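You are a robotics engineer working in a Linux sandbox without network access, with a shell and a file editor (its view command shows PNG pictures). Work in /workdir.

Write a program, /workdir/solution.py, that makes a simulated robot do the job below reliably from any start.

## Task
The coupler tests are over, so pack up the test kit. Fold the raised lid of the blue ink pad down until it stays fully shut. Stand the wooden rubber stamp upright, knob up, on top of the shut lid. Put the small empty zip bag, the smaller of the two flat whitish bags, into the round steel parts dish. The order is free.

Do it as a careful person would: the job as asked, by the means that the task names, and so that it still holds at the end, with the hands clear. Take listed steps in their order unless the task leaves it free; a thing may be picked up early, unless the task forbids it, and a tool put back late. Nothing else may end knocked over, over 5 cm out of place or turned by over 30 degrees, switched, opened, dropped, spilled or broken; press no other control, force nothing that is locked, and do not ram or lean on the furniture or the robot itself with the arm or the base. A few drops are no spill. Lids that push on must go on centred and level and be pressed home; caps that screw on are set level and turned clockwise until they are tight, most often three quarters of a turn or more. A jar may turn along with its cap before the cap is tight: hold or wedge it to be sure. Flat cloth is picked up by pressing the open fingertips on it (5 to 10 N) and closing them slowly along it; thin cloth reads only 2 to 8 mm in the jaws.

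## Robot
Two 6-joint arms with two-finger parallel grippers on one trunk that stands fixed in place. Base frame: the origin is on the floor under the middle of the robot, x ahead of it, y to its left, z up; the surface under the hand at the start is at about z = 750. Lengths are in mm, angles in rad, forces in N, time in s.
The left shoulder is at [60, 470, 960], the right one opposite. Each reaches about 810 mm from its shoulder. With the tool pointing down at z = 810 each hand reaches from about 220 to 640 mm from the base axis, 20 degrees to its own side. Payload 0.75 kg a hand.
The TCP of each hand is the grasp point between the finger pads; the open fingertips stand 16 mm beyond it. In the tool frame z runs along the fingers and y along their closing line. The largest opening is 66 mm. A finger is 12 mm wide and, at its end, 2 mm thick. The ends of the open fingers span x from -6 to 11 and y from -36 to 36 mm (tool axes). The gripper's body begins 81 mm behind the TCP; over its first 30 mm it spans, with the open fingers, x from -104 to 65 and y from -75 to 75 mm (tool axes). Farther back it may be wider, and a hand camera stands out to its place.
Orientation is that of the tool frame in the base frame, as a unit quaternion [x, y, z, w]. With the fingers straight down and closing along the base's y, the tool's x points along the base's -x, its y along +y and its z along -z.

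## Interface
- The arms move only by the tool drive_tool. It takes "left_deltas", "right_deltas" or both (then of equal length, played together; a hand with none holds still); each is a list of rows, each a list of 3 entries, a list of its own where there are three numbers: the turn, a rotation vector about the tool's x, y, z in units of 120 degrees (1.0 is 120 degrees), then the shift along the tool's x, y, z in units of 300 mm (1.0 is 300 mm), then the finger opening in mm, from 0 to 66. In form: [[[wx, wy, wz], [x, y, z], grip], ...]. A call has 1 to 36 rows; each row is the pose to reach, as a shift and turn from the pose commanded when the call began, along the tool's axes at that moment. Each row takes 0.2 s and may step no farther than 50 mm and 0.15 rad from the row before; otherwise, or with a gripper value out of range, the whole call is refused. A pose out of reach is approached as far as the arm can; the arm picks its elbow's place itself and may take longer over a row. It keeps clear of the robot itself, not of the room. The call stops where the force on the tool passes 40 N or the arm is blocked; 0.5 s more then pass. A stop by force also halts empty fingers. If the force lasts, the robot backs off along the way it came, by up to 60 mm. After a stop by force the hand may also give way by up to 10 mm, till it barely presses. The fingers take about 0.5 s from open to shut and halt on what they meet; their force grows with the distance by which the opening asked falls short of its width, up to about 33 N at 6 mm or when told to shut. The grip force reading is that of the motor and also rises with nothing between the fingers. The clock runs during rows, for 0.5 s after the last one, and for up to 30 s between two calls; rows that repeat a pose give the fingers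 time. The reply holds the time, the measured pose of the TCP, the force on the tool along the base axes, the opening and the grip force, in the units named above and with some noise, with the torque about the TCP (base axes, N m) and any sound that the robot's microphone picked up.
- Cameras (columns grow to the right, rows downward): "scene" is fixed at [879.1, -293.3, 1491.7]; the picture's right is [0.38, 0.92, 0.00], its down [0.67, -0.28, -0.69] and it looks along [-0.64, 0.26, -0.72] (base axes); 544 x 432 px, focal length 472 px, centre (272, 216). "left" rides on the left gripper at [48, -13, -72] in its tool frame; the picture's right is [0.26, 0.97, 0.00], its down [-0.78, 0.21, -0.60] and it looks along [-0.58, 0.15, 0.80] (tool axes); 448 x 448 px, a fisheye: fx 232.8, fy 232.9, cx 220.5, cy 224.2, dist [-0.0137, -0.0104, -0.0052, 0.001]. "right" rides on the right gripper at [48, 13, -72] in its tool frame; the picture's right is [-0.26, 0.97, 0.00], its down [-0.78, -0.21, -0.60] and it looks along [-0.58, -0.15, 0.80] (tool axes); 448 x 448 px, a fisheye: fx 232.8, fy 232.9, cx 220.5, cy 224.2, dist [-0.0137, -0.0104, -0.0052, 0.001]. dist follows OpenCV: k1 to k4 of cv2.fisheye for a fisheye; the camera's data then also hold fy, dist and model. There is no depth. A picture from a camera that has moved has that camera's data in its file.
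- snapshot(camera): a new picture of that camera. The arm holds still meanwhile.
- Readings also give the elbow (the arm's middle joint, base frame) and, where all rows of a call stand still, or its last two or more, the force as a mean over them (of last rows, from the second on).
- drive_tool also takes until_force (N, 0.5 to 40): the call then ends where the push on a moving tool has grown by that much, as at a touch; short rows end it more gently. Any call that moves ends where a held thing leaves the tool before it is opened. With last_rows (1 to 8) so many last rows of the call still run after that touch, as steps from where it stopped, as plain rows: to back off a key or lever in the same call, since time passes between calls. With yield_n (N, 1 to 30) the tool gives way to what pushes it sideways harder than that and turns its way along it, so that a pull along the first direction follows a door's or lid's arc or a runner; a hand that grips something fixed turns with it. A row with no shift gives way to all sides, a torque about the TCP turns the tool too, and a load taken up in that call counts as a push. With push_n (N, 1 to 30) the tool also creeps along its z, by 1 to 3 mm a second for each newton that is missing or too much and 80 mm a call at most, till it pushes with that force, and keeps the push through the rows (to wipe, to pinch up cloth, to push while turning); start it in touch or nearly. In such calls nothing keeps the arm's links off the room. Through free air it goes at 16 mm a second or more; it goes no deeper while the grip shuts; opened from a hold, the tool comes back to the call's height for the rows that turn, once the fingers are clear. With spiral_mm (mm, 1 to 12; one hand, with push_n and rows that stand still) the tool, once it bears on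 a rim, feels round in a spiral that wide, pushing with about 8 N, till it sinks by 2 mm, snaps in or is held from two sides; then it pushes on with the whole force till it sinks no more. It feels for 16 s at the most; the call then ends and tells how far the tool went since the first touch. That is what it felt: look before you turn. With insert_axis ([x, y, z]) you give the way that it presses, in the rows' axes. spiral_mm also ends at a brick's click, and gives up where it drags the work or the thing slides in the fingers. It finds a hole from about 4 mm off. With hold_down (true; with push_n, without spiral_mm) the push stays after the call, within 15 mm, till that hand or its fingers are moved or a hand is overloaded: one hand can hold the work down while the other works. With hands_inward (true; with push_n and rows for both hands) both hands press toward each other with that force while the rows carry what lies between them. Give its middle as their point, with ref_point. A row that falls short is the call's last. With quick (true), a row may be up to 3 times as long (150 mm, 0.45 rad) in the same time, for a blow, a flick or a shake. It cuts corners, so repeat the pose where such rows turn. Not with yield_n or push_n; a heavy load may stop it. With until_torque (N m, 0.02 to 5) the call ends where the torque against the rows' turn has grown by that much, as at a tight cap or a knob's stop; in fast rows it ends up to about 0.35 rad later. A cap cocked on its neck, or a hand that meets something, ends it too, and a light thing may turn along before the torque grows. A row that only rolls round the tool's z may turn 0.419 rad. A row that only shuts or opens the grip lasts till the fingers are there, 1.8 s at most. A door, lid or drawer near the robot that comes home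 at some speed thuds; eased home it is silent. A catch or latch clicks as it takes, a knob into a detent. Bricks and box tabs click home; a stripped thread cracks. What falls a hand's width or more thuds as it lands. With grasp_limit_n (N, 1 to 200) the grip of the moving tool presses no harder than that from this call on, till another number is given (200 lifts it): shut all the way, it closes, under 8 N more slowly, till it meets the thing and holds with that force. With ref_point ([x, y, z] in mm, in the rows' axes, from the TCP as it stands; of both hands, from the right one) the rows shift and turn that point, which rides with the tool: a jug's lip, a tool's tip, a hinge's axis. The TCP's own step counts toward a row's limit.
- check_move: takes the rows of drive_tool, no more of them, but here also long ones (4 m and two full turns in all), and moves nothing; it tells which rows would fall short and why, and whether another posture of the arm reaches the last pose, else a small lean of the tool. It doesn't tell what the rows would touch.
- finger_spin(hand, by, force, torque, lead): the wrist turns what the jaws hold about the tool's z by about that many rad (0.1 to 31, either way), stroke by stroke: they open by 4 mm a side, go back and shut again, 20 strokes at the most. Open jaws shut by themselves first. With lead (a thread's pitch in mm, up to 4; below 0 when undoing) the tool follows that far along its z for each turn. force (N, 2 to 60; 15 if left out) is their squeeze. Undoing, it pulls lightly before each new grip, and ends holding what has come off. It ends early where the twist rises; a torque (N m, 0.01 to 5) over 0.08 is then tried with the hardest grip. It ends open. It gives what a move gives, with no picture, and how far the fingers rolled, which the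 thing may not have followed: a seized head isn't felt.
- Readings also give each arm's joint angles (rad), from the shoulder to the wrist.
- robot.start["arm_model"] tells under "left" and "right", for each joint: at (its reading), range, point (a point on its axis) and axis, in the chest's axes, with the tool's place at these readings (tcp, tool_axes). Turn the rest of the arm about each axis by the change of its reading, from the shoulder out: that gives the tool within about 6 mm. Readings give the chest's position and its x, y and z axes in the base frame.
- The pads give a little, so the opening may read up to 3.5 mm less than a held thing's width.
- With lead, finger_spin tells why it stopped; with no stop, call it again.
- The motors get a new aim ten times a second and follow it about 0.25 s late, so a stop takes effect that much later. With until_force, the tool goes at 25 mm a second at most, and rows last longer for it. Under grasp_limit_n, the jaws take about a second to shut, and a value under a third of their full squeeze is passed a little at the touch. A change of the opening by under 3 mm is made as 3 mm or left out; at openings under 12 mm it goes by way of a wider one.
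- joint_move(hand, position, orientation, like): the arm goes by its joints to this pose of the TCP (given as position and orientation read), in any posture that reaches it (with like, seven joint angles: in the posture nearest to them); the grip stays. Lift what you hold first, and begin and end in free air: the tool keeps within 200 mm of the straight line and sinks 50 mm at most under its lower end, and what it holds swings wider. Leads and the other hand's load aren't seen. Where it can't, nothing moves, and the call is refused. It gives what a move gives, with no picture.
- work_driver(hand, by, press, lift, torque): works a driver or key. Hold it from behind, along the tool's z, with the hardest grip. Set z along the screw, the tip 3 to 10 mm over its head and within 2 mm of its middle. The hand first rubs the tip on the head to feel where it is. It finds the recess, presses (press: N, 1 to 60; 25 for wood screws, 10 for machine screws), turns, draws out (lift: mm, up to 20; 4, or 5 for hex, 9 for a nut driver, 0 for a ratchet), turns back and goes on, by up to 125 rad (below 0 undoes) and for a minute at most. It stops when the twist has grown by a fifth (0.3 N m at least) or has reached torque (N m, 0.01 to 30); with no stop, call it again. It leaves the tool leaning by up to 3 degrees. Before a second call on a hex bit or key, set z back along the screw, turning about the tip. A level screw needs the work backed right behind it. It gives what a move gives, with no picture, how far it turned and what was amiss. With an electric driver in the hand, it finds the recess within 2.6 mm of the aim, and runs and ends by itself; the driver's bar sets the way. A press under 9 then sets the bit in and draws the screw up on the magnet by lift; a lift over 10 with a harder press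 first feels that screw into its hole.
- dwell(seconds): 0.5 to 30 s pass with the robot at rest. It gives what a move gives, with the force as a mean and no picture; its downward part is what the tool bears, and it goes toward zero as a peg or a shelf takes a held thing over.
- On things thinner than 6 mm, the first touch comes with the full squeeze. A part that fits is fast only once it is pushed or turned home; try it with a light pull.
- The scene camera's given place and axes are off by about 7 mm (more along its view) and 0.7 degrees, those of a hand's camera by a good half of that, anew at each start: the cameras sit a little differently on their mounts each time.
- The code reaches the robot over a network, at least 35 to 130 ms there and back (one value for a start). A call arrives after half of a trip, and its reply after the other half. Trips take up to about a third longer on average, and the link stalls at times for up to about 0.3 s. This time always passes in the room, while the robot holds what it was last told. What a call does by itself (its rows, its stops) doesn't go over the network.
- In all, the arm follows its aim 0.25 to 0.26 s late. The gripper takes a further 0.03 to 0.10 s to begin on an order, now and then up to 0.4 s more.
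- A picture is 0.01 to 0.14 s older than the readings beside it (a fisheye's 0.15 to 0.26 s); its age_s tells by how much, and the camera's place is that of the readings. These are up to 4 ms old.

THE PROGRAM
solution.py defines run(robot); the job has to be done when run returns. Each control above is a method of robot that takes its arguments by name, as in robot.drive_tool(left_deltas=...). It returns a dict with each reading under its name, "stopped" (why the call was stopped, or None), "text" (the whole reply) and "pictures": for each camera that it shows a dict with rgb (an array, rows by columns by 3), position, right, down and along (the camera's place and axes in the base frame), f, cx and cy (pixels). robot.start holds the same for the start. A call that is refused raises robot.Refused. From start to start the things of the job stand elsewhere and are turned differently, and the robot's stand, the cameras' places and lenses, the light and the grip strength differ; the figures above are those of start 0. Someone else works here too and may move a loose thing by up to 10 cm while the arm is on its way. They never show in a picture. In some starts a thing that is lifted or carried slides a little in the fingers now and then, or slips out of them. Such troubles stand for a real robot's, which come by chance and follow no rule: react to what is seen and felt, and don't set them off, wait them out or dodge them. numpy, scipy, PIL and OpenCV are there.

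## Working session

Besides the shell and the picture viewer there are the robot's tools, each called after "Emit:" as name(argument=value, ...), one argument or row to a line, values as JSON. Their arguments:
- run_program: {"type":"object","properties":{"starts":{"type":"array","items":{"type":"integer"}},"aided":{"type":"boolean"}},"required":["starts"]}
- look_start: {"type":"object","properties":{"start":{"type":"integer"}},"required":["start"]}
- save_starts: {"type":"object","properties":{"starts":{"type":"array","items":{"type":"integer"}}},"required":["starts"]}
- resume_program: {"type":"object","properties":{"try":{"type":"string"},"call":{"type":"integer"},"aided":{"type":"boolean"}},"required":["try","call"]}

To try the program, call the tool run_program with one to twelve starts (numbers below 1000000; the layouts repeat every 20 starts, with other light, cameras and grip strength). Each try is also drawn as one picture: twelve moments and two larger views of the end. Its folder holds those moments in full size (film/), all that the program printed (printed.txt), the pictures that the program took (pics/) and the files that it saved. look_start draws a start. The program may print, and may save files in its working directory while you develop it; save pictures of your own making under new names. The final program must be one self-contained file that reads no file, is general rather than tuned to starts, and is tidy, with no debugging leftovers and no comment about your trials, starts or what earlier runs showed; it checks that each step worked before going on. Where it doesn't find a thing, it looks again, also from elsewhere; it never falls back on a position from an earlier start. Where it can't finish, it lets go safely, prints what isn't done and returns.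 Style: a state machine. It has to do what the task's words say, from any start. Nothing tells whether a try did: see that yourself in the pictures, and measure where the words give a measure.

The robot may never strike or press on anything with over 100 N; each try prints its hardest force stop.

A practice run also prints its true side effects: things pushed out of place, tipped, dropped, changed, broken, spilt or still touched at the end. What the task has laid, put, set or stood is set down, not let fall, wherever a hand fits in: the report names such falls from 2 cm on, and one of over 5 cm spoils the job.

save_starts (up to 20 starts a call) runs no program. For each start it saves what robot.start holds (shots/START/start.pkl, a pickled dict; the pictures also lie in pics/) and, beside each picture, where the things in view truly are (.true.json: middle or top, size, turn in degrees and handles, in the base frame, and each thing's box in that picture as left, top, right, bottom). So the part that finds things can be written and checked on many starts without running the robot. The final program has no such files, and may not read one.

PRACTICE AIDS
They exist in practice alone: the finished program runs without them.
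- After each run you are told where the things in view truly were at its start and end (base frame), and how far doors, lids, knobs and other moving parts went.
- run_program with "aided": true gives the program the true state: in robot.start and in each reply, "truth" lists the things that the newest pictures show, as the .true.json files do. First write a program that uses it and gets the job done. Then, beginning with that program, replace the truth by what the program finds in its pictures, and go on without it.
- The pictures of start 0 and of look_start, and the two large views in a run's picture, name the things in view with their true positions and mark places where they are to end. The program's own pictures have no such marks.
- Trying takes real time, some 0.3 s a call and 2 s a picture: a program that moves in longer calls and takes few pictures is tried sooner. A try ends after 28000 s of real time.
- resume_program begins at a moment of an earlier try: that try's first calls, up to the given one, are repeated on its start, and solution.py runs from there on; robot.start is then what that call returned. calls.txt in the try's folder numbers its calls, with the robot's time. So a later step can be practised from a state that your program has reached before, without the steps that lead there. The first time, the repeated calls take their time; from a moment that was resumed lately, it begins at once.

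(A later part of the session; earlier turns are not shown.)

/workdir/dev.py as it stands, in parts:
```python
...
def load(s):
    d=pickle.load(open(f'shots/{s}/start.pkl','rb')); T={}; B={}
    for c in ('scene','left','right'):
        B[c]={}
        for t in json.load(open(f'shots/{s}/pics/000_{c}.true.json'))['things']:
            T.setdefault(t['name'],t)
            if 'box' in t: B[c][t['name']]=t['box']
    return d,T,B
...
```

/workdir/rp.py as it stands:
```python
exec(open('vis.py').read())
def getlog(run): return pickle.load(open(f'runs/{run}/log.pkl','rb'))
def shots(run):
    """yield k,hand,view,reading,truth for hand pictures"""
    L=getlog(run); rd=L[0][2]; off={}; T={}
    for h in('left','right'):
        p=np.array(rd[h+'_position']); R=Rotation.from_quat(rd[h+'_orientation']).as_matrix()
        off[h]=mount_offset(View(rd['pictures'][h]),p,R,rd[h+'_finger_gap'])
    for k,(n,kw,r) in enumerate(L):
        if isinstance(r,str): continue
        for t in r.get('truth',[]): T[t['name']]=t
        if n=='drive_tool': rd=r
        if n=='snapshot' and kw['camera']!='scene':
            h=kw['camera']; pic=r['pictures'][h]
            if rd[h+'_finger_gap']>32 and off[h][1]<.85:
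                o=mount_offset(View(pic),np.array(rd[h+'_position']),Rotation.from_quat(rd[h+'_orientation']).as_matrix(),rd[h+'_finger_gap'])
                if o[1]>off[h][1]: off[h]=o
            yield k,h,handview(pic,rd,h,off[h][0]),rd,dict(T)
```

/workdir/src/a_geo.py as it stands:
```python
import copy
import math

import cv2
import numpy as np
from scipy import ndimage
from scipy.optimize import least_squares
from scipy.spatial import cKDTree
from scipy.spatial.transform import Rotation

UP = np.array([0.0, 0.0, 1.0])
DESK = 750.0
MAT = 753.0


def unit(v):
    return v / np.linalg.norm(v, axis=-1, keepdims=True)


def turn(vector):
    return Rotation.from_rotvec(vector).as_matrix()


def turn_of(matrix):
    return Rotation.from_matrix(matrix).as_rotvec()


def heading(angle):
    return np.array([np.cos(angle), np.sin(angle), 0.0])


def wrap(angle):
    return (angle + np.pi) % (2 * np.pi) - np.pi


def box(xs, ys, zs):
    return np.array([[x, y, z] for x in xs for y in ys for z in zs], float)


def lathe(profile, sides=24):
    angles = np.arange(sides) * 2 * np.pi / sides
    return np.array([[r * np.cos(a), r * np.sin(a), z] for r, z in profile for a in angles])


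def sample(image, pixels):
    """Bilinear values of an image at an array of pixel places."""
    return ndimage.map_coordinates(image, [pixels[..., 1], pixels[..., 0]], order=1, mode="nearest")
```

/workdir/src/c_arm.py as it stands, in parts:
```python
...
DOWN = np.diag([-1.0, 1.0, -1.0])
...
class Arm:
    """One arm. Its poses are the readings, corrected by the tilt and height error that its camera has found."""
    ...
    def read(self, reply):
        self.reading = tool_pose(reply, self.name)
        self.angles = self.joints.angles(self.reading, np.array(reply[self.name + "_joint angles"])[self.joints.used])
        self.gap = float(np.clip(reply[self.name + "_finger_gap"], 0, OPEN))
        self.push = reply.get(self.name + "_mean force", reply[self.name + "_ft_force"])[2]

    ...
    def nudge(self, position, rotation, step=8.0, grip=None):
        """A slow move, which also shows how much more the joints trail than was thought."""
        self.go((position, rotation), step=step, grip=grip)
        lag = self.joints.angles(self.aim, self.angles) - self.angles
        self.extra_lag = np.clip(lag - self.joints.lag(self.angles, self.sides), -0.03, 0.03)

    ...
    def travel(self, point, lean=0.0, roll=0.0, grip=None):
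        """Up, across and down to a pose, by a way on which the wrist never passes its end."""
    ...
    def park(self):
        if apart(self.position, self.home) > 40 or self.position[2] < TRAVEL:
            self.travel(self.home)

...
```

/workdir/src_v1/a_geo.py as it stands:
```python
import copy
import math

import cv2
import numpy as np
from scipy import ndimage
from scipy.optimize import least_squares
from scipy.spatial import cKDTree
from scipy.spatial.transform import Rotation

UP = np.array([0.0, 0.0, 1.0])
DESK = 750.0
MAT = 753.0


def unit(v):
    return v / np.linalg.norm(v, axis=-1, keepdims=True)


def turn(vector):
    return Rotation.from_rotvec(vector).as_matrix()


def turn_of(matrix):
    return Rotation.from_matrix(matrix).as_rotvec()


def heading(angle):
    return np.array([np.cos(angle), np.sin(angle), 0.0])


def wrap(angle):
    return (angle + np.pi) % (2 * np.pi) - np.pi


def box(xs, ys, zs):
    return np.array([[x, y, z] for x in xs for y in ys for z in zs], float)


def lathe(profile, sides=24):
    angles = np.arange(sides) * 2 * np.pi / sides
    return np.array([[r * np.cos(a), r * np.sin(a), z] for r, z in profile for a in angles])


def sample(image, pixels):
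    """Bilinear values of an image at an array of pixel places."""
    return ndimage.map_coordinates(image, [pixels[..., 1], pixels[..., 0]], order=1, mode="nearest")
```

```bash
cd /workdir && sed 's/  */ /g' runs/014_start29/out.txt | awk '$1>=29 && $1<=37 || $1>=69 && $1<=73' | cut -c1-230; python3 - <<'E'
import pickle
L=pickle.load(open('/workdir/runs/014_start29/log.pkl','rb'))
for k in (31,33,36,37,50,69,70,71,72): print(k,L[k][2]['right_joint angles'],L[k][2]['right_elbow'],[l for l in L[k][2]['text'].split('\n') if not l.startswith(('left','right_','chest','time'))])
E
python3 t22.py 014_start29 20 66 | awk 'NR<14 || NR%6==0'; cat runs/014_start28/printed.txt; ls runs/014_start28; grep -i -n "push\|place" runs/014_start28/*.txt | head
```

```text
29 > ink pad refind 0.86 [ 243.9 -109.2 750. ] [191.1 0. 0. 31.3] err [-0. 0.3 0.1]
30 r 5 [ 202.3 -115.8 807.3] gap 0.0 F [ -5.2 -10.2 4. ]
30 miss [-0.3 1. -0.4] [ 0.1 0.3 -0.3] sides [ 1 1 -1 -1 -1 -1] extra [ 0 -7 -1 25 -3 -20]
31 r 5 [ 203.3 -113.9 803.2] gap 0.0 F [-3. -8.8 4.7]
31 miss [ 1.3 -0. 0.4] [-0.3 -0. 0.3] sides [ 1 1 -1 -1 -1 1] extra [ 0 -9 0 19 0 -10]
32 r 5 [ 201.7 -113. 798.6] gap 0.0 F [ -3.6 -10. 4.6]
32 miss [ 0.2 -1.6 1.1] [ 0.3 -0.3 0. ] sides [ 1 1 -1 1 -1 -1] extra [ 1 -8 1 24 1 -18]
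33 r 5 [ 201.7 -112.7 798.7] gap 0.0 F [-3.1 -9. 4. ]
33 miss [ 0.4 -2.3 3.9] [ 0.3 -0.3 0. ] sides [ 1 1 -1 1 -1 1] extra [ 4 -5 1 23 -8 -16]
34 r 4 [ 201.8 -112.5 798.7] gap 0.0 F [-3.4 -7.9 4.8]
34 miss [ 0.6 -3. 6.7] [ 0.2 -0.2 0. ] sides [ 1 1 -1 1 -1 1] extra [ 7 5 0 23 -25 -12]
35 r 5 [ 201.8 -112.3 798.7] gap 0.0 F [-1.8 -8.6 5.6]
35 miss [ 0.8 -3.5 9.5] [ 0.2 -0.2 0. ] sides [ 1 1 -1 1 -1 1] extra [ 12 25 -4 23 -30 -8]
36 r 6 [ 201.4 -112.5 798.7] gap 0.0 F [-0.2 -3.1 0.7]
36 miss [ 0.5 -4.3 12.3] [ 0.3 -0.3 0. ] sides [ 1 1 -1 1 -1 1] extra [ 17 30 -9 24 -30 -4]
36 == press_lid right
37 r 3 [ 198.6 -116.6 799.5] gap 0.0 F [ 2.6 3.6 -9. ]
37 miss [-2.8 -4.1 2.8] [ 0.7 -1.2 -0.2] sides [ 1 1 -1 1 -1 1] extra [ 23 30 -15 23 -30 1]
69 r 3 [ 202.7 -111.3 791.1] gap 0.0 F [-3.1 -5.9 5.3]
69 !! the right arm was stopped: it fell short
69 == recover right
70 r 12 [ 202.8 -111.2 791.1] gap 0.0 F [-2.8 -5. 4.7]
70 !! the right arm was stopped: it fell short
70 == recover right
71 r 11 [ 202.9 -111.2 791.1] gap 0.0 F [-2.3 -5.7 4.8]
71 !! the right arm was stopped: it fell short
71 == recover right
72 r 11 [ 202.8 -111.2 791. ] gap 0.0 F [-2.5 -5. 4.3]
72 !! the right arm was stopped: it fell short
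72 == recover right
73 r 11 [ 202.8 -111.2 791. ] gap 0.0 F [-2.7 -4.3 4.7]
73 !! the right arm was stopped: it fell short
73 == recover right
31 [1.18, 0.393, 0.0, 1.962, 0.024, 0.78, 2.531] [125.1, -313.0, 1214.9] ["right joints allow a turn about the tool's z of: [0.524, -2.094]"]
33 [1.182, 0.407, 0.0, 1.955, 0.03, 0.778, 2.525] [126.1, -308.9, 1212.0] ["right hand out of reach, approached as far as the arm can: row 3 (row 3: the arm would meet the robot's body; short by 4.0 mm and 0.0 rad)", "right joints allow a turn about the tool's z of: [0.349, 0.0]"]
36 [1.183, 0.408, 0.0, 1.953, 0.03, 0.78, 2.525] [126.1, -308.9, 1212.0] ["right hand out of reach, approached as far as the arm can: row 3 (row 3: the arm would meet the robot's body; short by 4.0 mm and 0.0 rad)", "right joints allow a turn about the tool's z of: [0.349, 0.0]"]
37 [1.187, 0.407, 0.0, 1.953, 0.03, 0.806, 2.525] [124.9, -308.9, 1212.0] ["right joints allow a turn about the tool's z of: [0.524, -5.585]"]
50 [1.187, 0.407, 0.0, 1.955, 0.031, 0.78, 2.525] [125.1, -309.1, 1211.9] ["right joints allow a turn about the tool's z of: [0.349, 0.0]"]
69 [1.182, 0.429, 0.0, 1.953, 0.031, 0.759, 2.519] [128.0, -305.0, 1208.2] ["right joints allow a turn about the tool's z of: [0.349, 0.0]"]
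70 [1.182, 0.429, 0.0, 1.951, 0.031, 0.759, 2.519] [128.0, -305.0, 1208.2] ["right hand out of reach, approached as far as the arm can: row 1 (row 1: the arm would meet the robot's body; short by 18.0 mm and 0.035 rad)", "right joints allow a turn about the tool's z of: [0.349, 0.0]"]
71 [1.18, 0.429, 0.0, 1.951, 0.031, 0.757, 2.519] [128.1, -304.2, 1208.0] ["right hand out of reach, approached as far as the arm can: row 1 (row 1: the arm would meet the robot's body; short by 24.0 mm and 0.035 rad)", "right joints allow a turn about the tool's z of: [0.349, 0.0]"]
72 [1.18, 0.429, 0.0, 1.951, 0.031, 0.757, 2.519] [128.1, -304.2, 1208.0] ["right hand out of reach, approached as far as the arm can: row 1 (row 1: the arm would meet the robot's body; short by 23.0 mm and 0.035 rad)", "right joints allow a turn about the tool's z of: [0.349, 0.0]"]
 27 r lag [    8     1    -5    19    -6    -3] moved [    4    19   -20     3    -1     5] cart lag [   -4     5     1] F [   -3   -10     4]
 28 r lag [    2     4    -7    23    -6   -18] moved [   15    12    -5    -8   -11    24] cart lag [   -2     5    -0] F [   -3    -9     5]
 30 r lag [    3     2    -6    17    -3   -12] moved [    0    21   -12     3   -12   -13] cart lag [   -2     4     0] F [   -4   -11     4]
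 31 r lag [    4     3    -5    22    -1   -16] moved [    4    16    -5    -9    -9    19] cart lag [   -3     4    -0] F [   -2    -7     4]
 32 r lag [    6     6    -5    26   -11   -18] moved [    2    14    -5     6    -2    -6] cart lag [   -4     5    -1] F [   -3   -10     5]
 33 r lag [   10    17    -6    25   -28   -10] moved [    0     0    -2     0     0     0] cart lag [   -4     8    -5] F [   -3    -9     4]
 34 r lag [   14    36   -10    25   -48    -6] moved [    0     1     0     0     0     0] cart lag [   -5    10   -12] F [   -3    -8     5]
 35 r lag [   20    63   -15    26   -60    -2] moved [    0     0     0     0     0     0] cart lag [   -7    11   -21] F [   -2    -9     6]
 36 r lag [   25    77   -21    25   -69     3] moved [    1     0    -2     0     2     0] cart lag [   -9    13   -25] F [   -0    -3     1]
 37 r lag [   22    48   -20    28   -64     2] moved [    4    -1     0     0    26     0] cart lag [   -6    17   -14] F [    2     4    -9]
 38 r lag [   22    53   -19    29   -70     2] moved [    0     0     0     0     0     0] cart lag [   -6    16   -17] F [    3     6    -7]
 39 r lag [   22    58   -18    27   -73     3] moved [    0    -2     0     0    -1     0] cart lag [   -6    16   -19] F [    3     5    -3]
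 40 r lag [   21    64   -19    27   -72     3] moved [    0     0     0     0    -6     0] cart lag [   -7    15   -21] F [    1     1    -2]
 45 r lag [   21    87   -16    29   -82    -2] moved [    0     2     0     0    -2     0] cart lag [   -8    11   -30] F [   -0     0     4]
 51 r lag [   20   117   -17    32  -110    -5] moved [    0     0     0     0    -2     0] cart lag [   -8    12   -42] F [    0    -1     4]
 57 r lag [   22   147   -18    35  -138    -8] moved [    0     0     2     0    -2     0] cart lag [   -8    11   -53] F [   -1    -2     5]
 63 r lag [   24   175   -22    35  -159    -7] moved [    0     0     0     0    -1     0] cart lag [   -9    11   -64] F [   -2    -4     5]
 69 r lag [   28   192   -25    36  -175    -5] moved [    0     1     0     0     0     0] cart lag [  -11    11   -70] F [   -4    -5     5]
reach_lid: the ink pad is not in sight
reach_lid: the ink pad has moved
reach_bag: the zip bag is not in sight
Done.
calls.txt
film
film.png
log.pkl
out.txt
pics
printed.txt
solution.py
tiles.pkl
```

View /workdir/runs/014_start29/film.png

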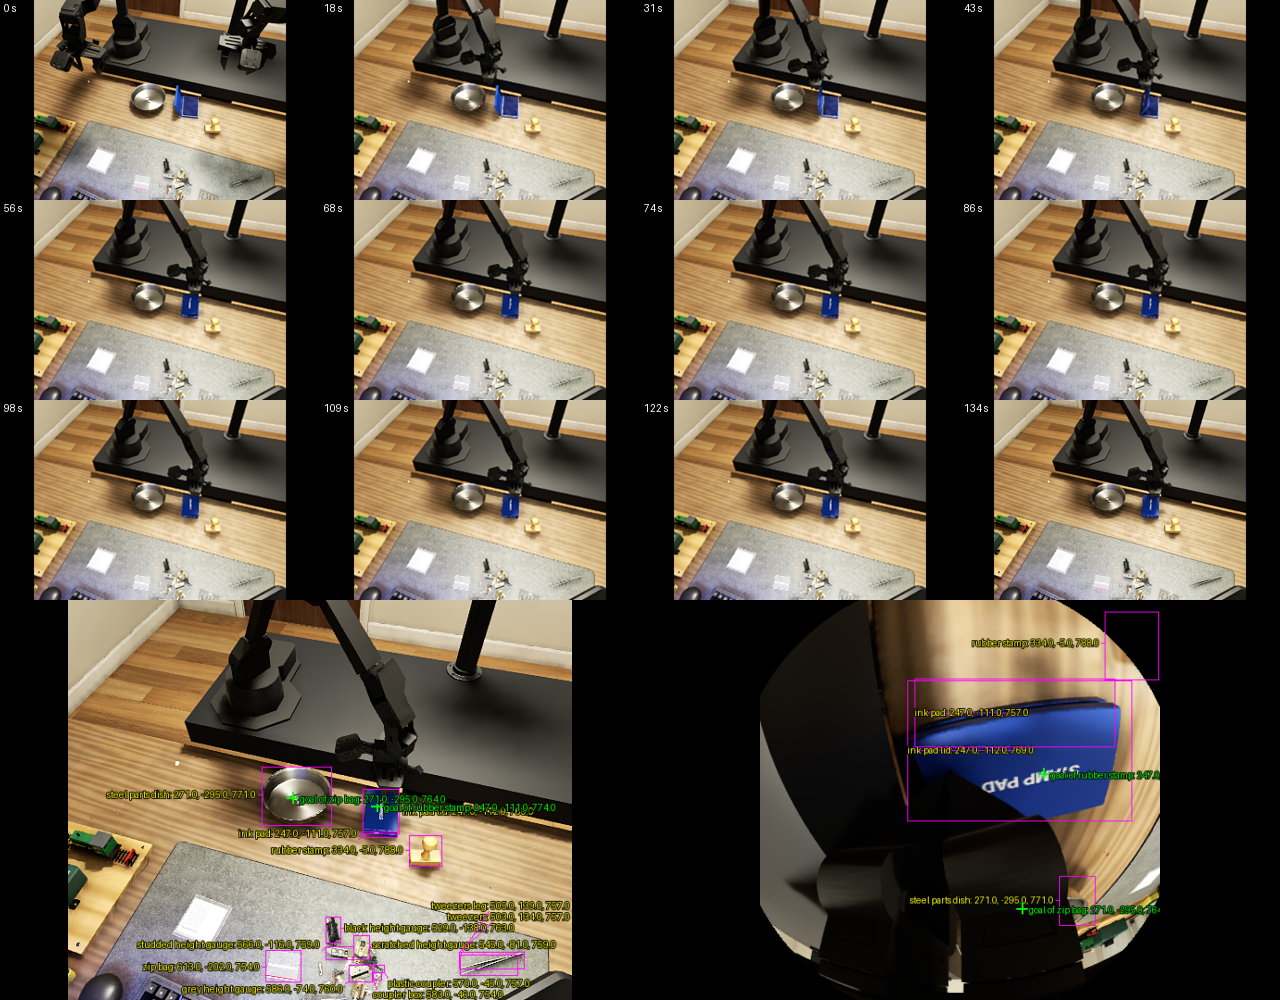

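```bash
cd /workdir && cat src/a_geo.py src/b_see.py src/c_arm.py > solution.py && cat >> solution.py <<'E'

def run(robot):
    np.set_printoptions(suppress=True,precision=1,linewidth=170)
    arm=Arm(robot,'right'); l=Arm(robot,'left'); l.park()
    def chk(poses):
        o,a=arm.aim
        rows=[[(turn_of(a.T@r)/np.radians(120)).tolist(),((p-o)@a/300).tolist(),arm.grip] for p,r in poses]
        return robot.check_move(right_deltas=rows)
    p=np.array([300.,-110,900]); arm.travel(p,grip=0)
    r=chk([(p-[0,0,100],arm.aim[1])]); print({k:v for k,v in r.items() if k!='pictures'})
    for grip in (0,66):
      arm.grip=grip
      for z in(785,815):
        for name,R in(('camx+',DOWN@turn(2.6*UP)),('camx-',DOWN),('camy',DOWN@turn(1.57*UP)),('camy-',DOWN@turn(-1.2*UP)),('tilt',turn([0,0.5,0])@DOWN@turn(2.6*UP)),('tilt camx-',turn([0,0.5,0])@DOWN)):
            r=chk([(np.array([300.,-110,z]),R),(np.array([100.,-110,z]),R)]); print(grip,z,name,r['text'][:330].replace('\n',' | '))
    arm.grip=0
    for x in(190,170,150,120):
        r=chk([(np.array([x,-110.,900]),DOWN@turn(1.57*UP)),(np.array([x,-110.,700]),DOWN@turn(1.57*UP))]); print(x,r['text'][:200].replace('\n',' | '))
    for k in range(2):
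        want=arm.reading
        r=robot.joint_move(hand='right',position=want[0].tolist(),orientation=Rotation.from_matrix(want[1]).as_quat().tolist(),like=robot.dwell(seconds=0.5)['right_joint angles'])
        arm.read(r); print('jm',r['text'][:60],arm.aim[0],want[0],arm.reading[0],r['right_ft_force'],r['stopped'])
        arm.aim=want
        for d in([0,0,-30],[0,0,30],[30,0,0],[-30,0,0]):
            arm.nudge(arm.position+d,arm.rotation); print(d,arm.extra_lag*1e3)
E
```

```text
(no output)
```

Emit:
run_program(
  starts=[29],
  aided=true,
)

```text
start 29: the program ran to its end; ended at 31 s after 43 calls; force stops 0; side effects: none; picture: runs/015_start29/film.png
truly, at the start (base frame, mm): ink pad lid middle [257.0, -166.0, 790.0], turned to 110.5 degrees (shut 0.0, open 178.0); rubber stamp middle [334.0, -5.0, 788.0], turned -75.0 degrees; ink pad middle [247.0, -112.0, 757.0], turned -170.0 degrees; zip bag middle [613.0, -202.0, 754.0], its own corners [[586.0, -179.0, 753.0], [594.0, -231.0, 754.0], [639.0, -224.0, 754.0], [632.0, -172.0, 753.0]], 100% lying open; dish top [271.0, -295.0, 764.0], turned -87.0 degrees; model shunter middle [510.0, -635.0, 794.0], turned -90.0 degrees; sprue offcut middle [259.0, -304.0, 765.0], turned -52.0 degrees; sprue offcut middle [283.0, -284.0, 765.0], turned -67.0 degrees; steel parts dish middle [271.0, -295.0, 771.0], turned -87.0 degrees; leaflet bag middle [580.0, -370.0, 753.0], its own corners [[541.0, -328.0, 753.0], [536.0, -406.0, 753.0], [619.0, -412.0, 753.0], [624.0, -334.0, 753.0]], 100% lying open; speed knob middle [621.0, -662.0, 818.0], turned to 0.0 degrees (shut 0.0, open 270.0); tweezers middle [503.0, 134.0, 757.0], turned -58.0 degrees; tweezers leg middle [505.0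, 139.0, 757.0], turned to -0.0 degrees (shut 0.0, open 5.0); scratched height gauge middle [545.0, -81.0, 759.0], turned 180.0 degrees; black height gauge middle [529.0, -138.0, 763.0], turned -154.0 degrees; keyboard forward arrow key middle [716.0, -387.0, 773.0], slid to -0.0 (shut 0.0, open 4.0)
truly, at the end (base frame, mm): ink pad lid middle [257.0, -166.0, 790.0], turned to 110.5 degrees (shut 0.0, open 178.0); rubber stamp middle [334.0, -5.0, 788.0], turned -75.0 degrees; ink pad middle [247.0, -112.0, 757.0], turned -170.0 degrees; zip bag middle [613.0, -202.0, 754.0], its own corners [[586.0, -179.0, 753.0], [594.0, -231.0, 754.0], [639.0, -224.0, 754.0], [632.0, -172.0, 753.0]], 100% lying open; dish top [271.0, -295.0, 764.0], turned -87.0 degrees; sprue offcut middle [283.0, -284.0, 765.0], turned -67.0 degrees; steel parts dish middle [271.0, -295.0, 771.0], turned -87.0 degrees; sprue offcut middle [259.0, -304.0, 765.0], turned -52.0 degrees; black height gauge middle [529.0, -138.0, 763.0], turned -154.0 degrees; scratched height gauge middle [545.0, -81.0, 759.0], turned 180.0 degrees; studded height gauge middle [566.0, -116.0, 759.0], turned -82.0 degrees; plastic coupler middle [570.0, -45.0, 757.0], turned -100.0 degrees; grey height gauge middle [586.0, -74.0, 760.0], turned -53.0 degrees; coupler box middle [583.0, -46.0, 754.0], turned -132.0 degrees; brown height gauge middle [620.0, -70.0, 761.0], turned 0.0 degrees; tweezers leg middle [505.0, 139.0, 757.0], turned to -0.0 degrees (shut 0.0, open 5.0)
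truly, parts that move: ink pad lid turns from 0 (shut) to 178 (open) degrees: 110.5 at the start, 110.5 to 110.5 on the way, 110.5 at the end; speed knob turns from 0 (shut) to 270 (open) degrees: 0 at the start, 0 to 0 on the way, 0 at the end; tweezers leg turns from 0 (shut) to 5 (open) degrees: -0 at the start, -0 to -0 on the way, -0 at the end; keyboard forward arrow key slides from 0 (shut) to 4 (open) mm: -0 at the start, -0 to -0 on the way, -0 at the end; keyboard down arrow key slides from 0 (shut) to 4 (open) mm: -0 at the start, -0 to -0 on the way, -0 at the end; keyboard back arrow key slides from 0 (shut) to 4 (open) mm: -0 at the start, -0 to -0 on the way, -0 at the end
bot's body; short by 90.0 mm and 0.0 rad; no clear posture reaches the last pose from here)
66 815 camx+ right hand would fall short: row 2 (row 2: the arm would meet the robot's body; short by 96.0 mm and 0.0 rad; no clear posture reaches the last pose from here)
66 815 camx- right hand would fall short: row 2 (row 2: the arm would meet the robot's body; short by 91.0 mm and 0.0 rad; no clear posture reaches the last pose from here)
66 815 camy right hand would fall short: row 2 (row 2: the arm would meet the robot's body; short by 91.0 mm and 0.0 rad; no clear posture reaches the last pose from here)
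66 815 camy- right hand would fall short: row 2 (row 2: the arm would meet the robot's body; short by 95.0 mm and 0.0 rad; no clear posture reaches the last pose from here)
66 815 tilt right hand would fall short: row 2 (row 2: the arm would meet the robot's body; short by 85.0 mm and 0.0 rad; no clear posture reaches the last pose from here)
66 815 tilt camx- right hand would fall short: row 2 (row 2: the arm would meet the robot's body; short by 91.0 mm and 0.0 rad; no clear posture reaches the last pose from here)
190 right hand would fall short: row 2 (row 2: the arm would meet the robot's body; short by 114.0 mm and 0.0 rad; no clear posture reaches the last pose from here)
170 right hand would fall short: row 2 (row 2: the arm would meet the robot's body; short by 152.0 mm and 0.0 rad; no clear posture reaches the last pose from here)
150 right hand would fall short: row 2 (row 2: the arm would meet the robot's body; short by 152.0 mm and 0.0 rad; no clear posture reaches the last pose from here)
120 right hand would fall short: row 2 (row 2: the arm would meet the robot's body; short by 152.0 mm and 0.0 rad; no clear posture reaches the last pose from here)
jm time_s: 13.5
left_position: [277.6, 470.8, 999.5]
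left_orien [ 297.9 -111.1  893.3] [ 299.8 -112.2  897.4] [ 299.4 -112.7  894.4] [-3.8, -5.8, 1.5] None
[0, 0, -30] [  0.5 -14.   -3.6  -2.8  -3.7   4.5]
[0, 0, 30] [ -0.5 -17.9  -5.5   0.1   2.8  -0.6]
[30, 0, 0] [ -0.5 -12.3  -8.3  -1.8   1.    1.2]
[-30, 0, 0] [ -0.6 -18.9  -6.7   2.1   4.   -0.6]
jm time_s: 23.3
left_position: [277.4, 471.0, 999.5]
left_orien [ 298.3 -112.4  903.2] [ 297.7 -115.4  884.6] [ 297.3 -115.5  883.8] [-0.3, 0.0, 5.1] None
[0, 0, -30] [ -2.1 -16.7  -0.7   2.8  -6.9  -2.3]
[0, 0, 30] [ -1.6 -18.7  -5.3  -1.    1.6  -3. ]
[30, 0, 0] [ -0.5 -15.3  -4.9  -4.9  -0.4  -0.3]
[-30, 0, 0] [  0.2 -20.4  -2.4  -0.1  -2.4  -1.7]
```

```bash
cd /workdir && cat build.sh && wc -l src/*.py && cat src/a_geo.py src/c_arm.py
```

```text
#!/bin/sh
cd /workdir; cat src/a_geo.py src/b_see.py src/c_arm.py src/d_job.py > solution.py
[ "$1" = dev ] && cat src/z_dev.py >> solution.py
python3 -c "import solution" && wc -l solution.py
   47 src/a_geo.py
  566 src/b_see.py
  218 src/c_arm.py
  460 src/d_job.py
   78 src/z_dev.py
 1369 total
import copy
import math

import cv2
import numpy as np
from scipy import ndimage
from scipy.optimize import least_squares
from scipy.spatial import cKDTree
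from scipy.spatial.transform import Rotation

UP = np.array([0.0, 0.0, 1.0])
DESK = 750.0
MAT = 753.0


def unit(v):
    return v / np.linalg.norm(v, axis=-1, keepdims=True)


def turn(vector):
    return Rotation.from_rotvec(vector).as_matrix()


def turn_of(matrix):
    return Rotation.from_matrix(matrix).as_rotvec()


def heading(angle):
    return np.array([np.cos(angle), np.sin(angle), 0.0])


def wrap(angle):
    return (angle + np.pi) % (2 * np.pi) - np.pi


def box(xs, ys, zs):
    return np.array([[x, y, z] for x in xs for y in ys for z in zs], float)


def lathe(profile, sides=24):
    angles = np.arange(sides) * 2 * np.pi / sides
    return np.array([[r * np.cos(a), r * np.sin(a), z] for r, z in profile for a in angles])


def sample(image, pixels):
    """Bilinear values of an image at an array of pixel places."""
    return ndimage.map_coordinates(image, [pixels[..., 1], pixels[..., 0]], order=1, mode="nearest")


# ---------------------------------------------------------------- arms

OPEN = 66.0
DOWN = np.diag([-1.0, 1.0, -1.0])
WRIST, LEAST_ELBOW, MOST_LEAN, MOST_ROLL = 200.0, 0.25, np.radians(48), np.radians(155)
TRAVEL = DESK + 165
FRICTION = 5.5, 8.0
FIRST_DOUBT, LEAST_DOUBT = np.diag([0.05, 0.05, 6.0]) ** 2, np.diag([0.006, 0.006, 1.0]) ** 2


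class Setback(Exception):
    """A step did not go as planned."""


def filled(part, count=6):
    """Points all through a convex part."""
    i, j = np.triu_indices(len(part), 1)
    return (part[i] + np.linspace(0, 1, count)[:, None, None] * (part[j] - part[i])).reshape(-1, 3)


def tool_pose(reply, name):
    return np.array(reply[name + "_position"], float), Rotation.from_quat(reply[name + "_orientation"]).as_matrix()


def hand_parts(gap):
    return [finger(part, side, gap) for part in (FINGER_BLADE, FINGER_ROOT) for side in (-1, 1)]


def line(start, end, step, swing=0.13):
    """Poses in even steps from one pose to another."""
    rotation = turn_of(start[1].T @ end[1])
    count = int(max(np.linalg.norm(end[0] - start[0]) / step, np.linalg.norm(rotation) / swing)) + 1
    return [(start[0] + (end[0] - start[0]) * k / count, start[1] @ turn(rotation * k / count))
            for k in range(1, count + 1)]


class Joints:
    """The chain of an arm: poses from angles and back, and how far the soft joints trail their aims."""

    def __init__(self, start, name):
        model, axes = start["arm_model"][name], np.array(start["chest axes"])
        self.used = np.ptp(model["range"], axis=1) > 0
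        self.zero, limits, ways, points = (np.array(model[key])[self.used] for key in ("at", "range", "axis", "point"))
        self.ways, self.points = unit(ways @ axes), start["chest position"] + points @ axes
        self.limits = np.maximum(limits[:, 0], [-4, -4, LEAST_ELBOW, -4, -4, -4]), limits[:, 1]
        self.tool = tool_pose(start, name)

    def pose(self, angles):
        position, rotation = self.tool
        for spin, point in zip(turn(self.ways * (angles - self.zero)[:, None])[::-1], self.points[::-1]):
            position, rotation = point + spin @ (position - point), spin @ rotation
        return position, rotation

    def angles(self, pose, near):
        def misses(angles):
            position, rotation = self.pose(angles)
            return np.r_[position - pose[0], 300 * (rotation - pose[1]).ravel()]

        return least_squares(misses, np.clip(near, *self.limits), bounds=self.limits, ftol=1e-4, gtol=0.1).x

    def lag(self, angles, sides):
        """The lead that the joints need to keep turning to these sides; the shoulder's grows with its load."""
        reach = apart(self.pose(angles)[0], self.points[1])
        slack = np.array([0.0025, np.interp(reach, [330, 480], [0.014, 0.020]), 0.006, 0.002, 0.003, 0.002])
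        return sides * slack - np.eye(6)[1] * np.interp(reach, [330, 480, 620], [0.003, 0.008, 0.020])


class Arm:
    """One arm. Its poses are the readings, corrected by the tilt and height error that its camera has found."""

    def __init__(self, robot, name):
        self.robot, self.name, self.joints = robot, name, Joints(robot.start, name)
        self.shoulder = self.joints.points[1]
        self.home = np.array([280.0, self.shoulder[1], DESK + 250])
        self.error, self.doubt = np.zeros(3), FIRST_DOUBT
        self.mount, self.mount_score = np.zeros(3), 0.0
        self.sides, self.extra_lag = np.zeros((2, 6))
        self.read(robot.start)
        self.aim, self.grip = self.reading, self.gap

    def read(self, reply):
        self.reading = tool_pose(reply, self.name)
        self.angles = self.joints.angles(self.reading, np.array(reply[self.name + "_joint angles"])[self.joints.used])
        self.gap = float(np.clip(reply[self.name + "_finger_gap"], 0, OPEN))
        self.push = reply.get(self.name + "_mean force", reply[self.name + "_ft_force"])[2]

    @property
    def tilt(self):
        return turn([self.error[0], self.error[1], 0])

    @property
    def position(self):
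        return self.reading[0] + self.error[2] * UP

    @property
    def rotation(self):
        return self.tilt @ self.reading[1]

    def view_of(self, picture):
        """A picture of this hand's camera, placed by the fingers in it and by the known error."""
        view = View(picture)
        tcp, rotation = self.reading
        if self.gap > 32 and self.mount_score < 0.85:
            mount, score = mount_offset(view, tcp, rotation, self.gap)
            if score > max(self.mount_score, 0.3):
                self.mount, self.mount_score = mount, score
        view.eye, view.pivot, view.doubt = view.eye + rotation @ self.mount, tcp, self.doubt
        view.hide([part @ rotation.T + tcp for part in hand_parts(self.gap)])
        return view.corrected(self.error)

    def look(self):
        return self.view_of(self.robot.snapshot(camera=self.name)["pictures"][self.name])

    def correct(self, error, doubt=0.0):
        self.error, self.doubt = self.error + error, doubt + LEAST_DOUBT

    def bearing(self, point):
        return np.arctan2(point[1] - self.shoulder[1], point[0] - self.shoulder[0])

    def pointing(self, point, lean=0.0, roll=0.0):
        """The tool pointing down at a place, leaning away from the shoulder and rolled about its own z."""
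        return turn(self.bearing(point) * UP) @ turn([0, -lean, 0]) @ DOWN @ turn(roll * UP)

    def roll_for(self, point, way):
        """The roll that brings the camera to this side of the fingers, as far as the wrist allows."""
        return float(np.clip(wrap(self.bearing(point) + np.pi - np.arctan2(way[1], way[0])), -MOST_ROLL, MOST_ROLL))

    def reaches(self, position, rotation, stretch=598.0):
        return np.linalg.norm(position - WRIST * self.tilt.T @ rotation[:, 2] - self.shoulder) < stretch

    def lean_for(self, *points):
        """The least lean with which these places of the TCP are in easy reach; infinite if there is none."""
        for lean in np.linspace(0, MOST_LEAN, 49):
            if all(self.reaches(point, self.pointing(point, lean), min(560 + 50 * lean, 594)) for point in points):
                return lean
        return np.inf

    def drive(self, aims, grip=None):
        """Plays a list of aims, given as the readings count."""
        self.grip = self.grip if grip is None else float(grip)
        for first in range(0, len(aims), 36):
            (origin, axes), before = self.aim, self.reading[0]
            rows = [[(turn_of(axes.T @ rotation) / np.radians(120)).tolist(),
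                     ((position - origin) @ axes / 300).tolist(), self.grip]
                    for position, rotation in aims[first:first + 36]]
            reply = self.robot.drive_tool(**{self.name + "_deltas": rows})
            self.read(reply)
            self.aim = aims[first + len(rows) - 1]
            share = min(1.0, np.linalg.norm(self.reading[0] - before) / 500)
            self.doubt = (1 - share) * self.doubt + share * FIRST_DOUBT
            if reply["stopped"] or np.linalg.norm(self.aim[0] - self.reading[0]) > 70:
                self.aim = self.reading
                raise Setback(f"the {self.name} arm was stopped: {reply['stopped'] or 'it fell short'}")

    def go(self, *poses, step=35.0, grip=None):
        """Straight lines through the given poses. A joint that turns back first has its slack taken up."""
        way = [self.reading]
        for position, rotation in poses:
            way += line(way[-1], (position - self.error[2] * UP, self.tilt.T @ rotation), step)
        aims, angles = [self.aim], self.angles
        for pose in way[1:]:
            before, angles = angles, self.joints.angles(pose, angles)
            sides = np.where(np.abs(angles - before) > 0.001, np.sign(angles - before), self.sides)
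            stops, self.sides = [before] * any(sides != self.sides) + [angles], sides
            for stop in stops:
                aims += line(aims[-1], self.joints.pose(stop + self.joints.lag(stop, sides) + self.extra_lag), 49.0, 0.147)
        self.drive(aims[1:] + [aims[-1]] * 2, grip)

    def nudge(self, position, rotation, step=8.0, grip=None):
        """A slow move, which also shows how much more the joints trail than was thought."""
        self.go((position, rotation), step=step, grip=grip)
        lag = self.joints.angles(self.aim, self.angles) - self.angles
        self.extra_lag = np.clip(lag - self.joints.lag(self.angles, self.sides), -0.03, 0.03)

    def settle(self, position, rotation, within=2.0, step=8.0, grip=None):
        for _ in range(4):
            self.nudge(position, rotation, step, grip)
            if np.linalg.norm(position - self.position) < within:
                break

    def set_grip(self, *openings):
        for opening in openings:
            self.drive([self.aim] * 3, opening)

    def rise(self, height, step=15.0):
        """Straight up to a height, if the tool is below it."""
        if self.position[2] < height - 3:
            self.go((np.r_[self.position[:2], height], self.rotation), step=step)

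    def travel(self, point, lean=0.0, roll=0.0, grip=None):
        """Up, across and down to a pose, by a way on which the wrist never passes its end."""
        self.rise(TRAVEL - 15, 25.0)
        _, tip, spin = Rotation.from_matrix(self.pointing(self.position).T @ self.rotation).as_euler("XYZ")
        start, end = (np.r_[place[:2], max(place[2], TRAVEL)] for place in (self.position, point))
        poses, self.extra_lag = [], np.zeros(6)
        for share in np.arange(1, 5) / 4:
            place = start + share * (end - start)
            needed = min(self.lean_for(place), MOST_LEAN)
            poses.append((place, self.pointing(place, max(share * (lean + tip) - tip, needed), spin + share * (roll - spin))))
        self.go(*poses, (point, self.pointing(point, lean, roll)), step=45.0, grip=grip)

    def park(self):
        if apart(self.position, self.home) > 40 or self.position[2] < TRAVEL:
            self.travel(self.home)

    def touch_down(self, lowest, force):
        """Sinks in small steps until the tool stalls and pushes so much beyond the friction; tells if it did."""
        self.go((self.position - 2.0 * UP, self.rotation))
        limit, stalled = np.clip(self.push, *FRICTION) + force, 0
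        while self.position[2] > lowest:
            before = self.position[2]
            self.drive([(self.aim[0] - 2.0 * UP, self.aim[1])] * 3)
            stalled = stalled + 1 if before - self.position[2] < 0.9 else 0
            if self.push > limit + (0 if stalled else 2.5) or stalled > 25:
                return True
        return False
```

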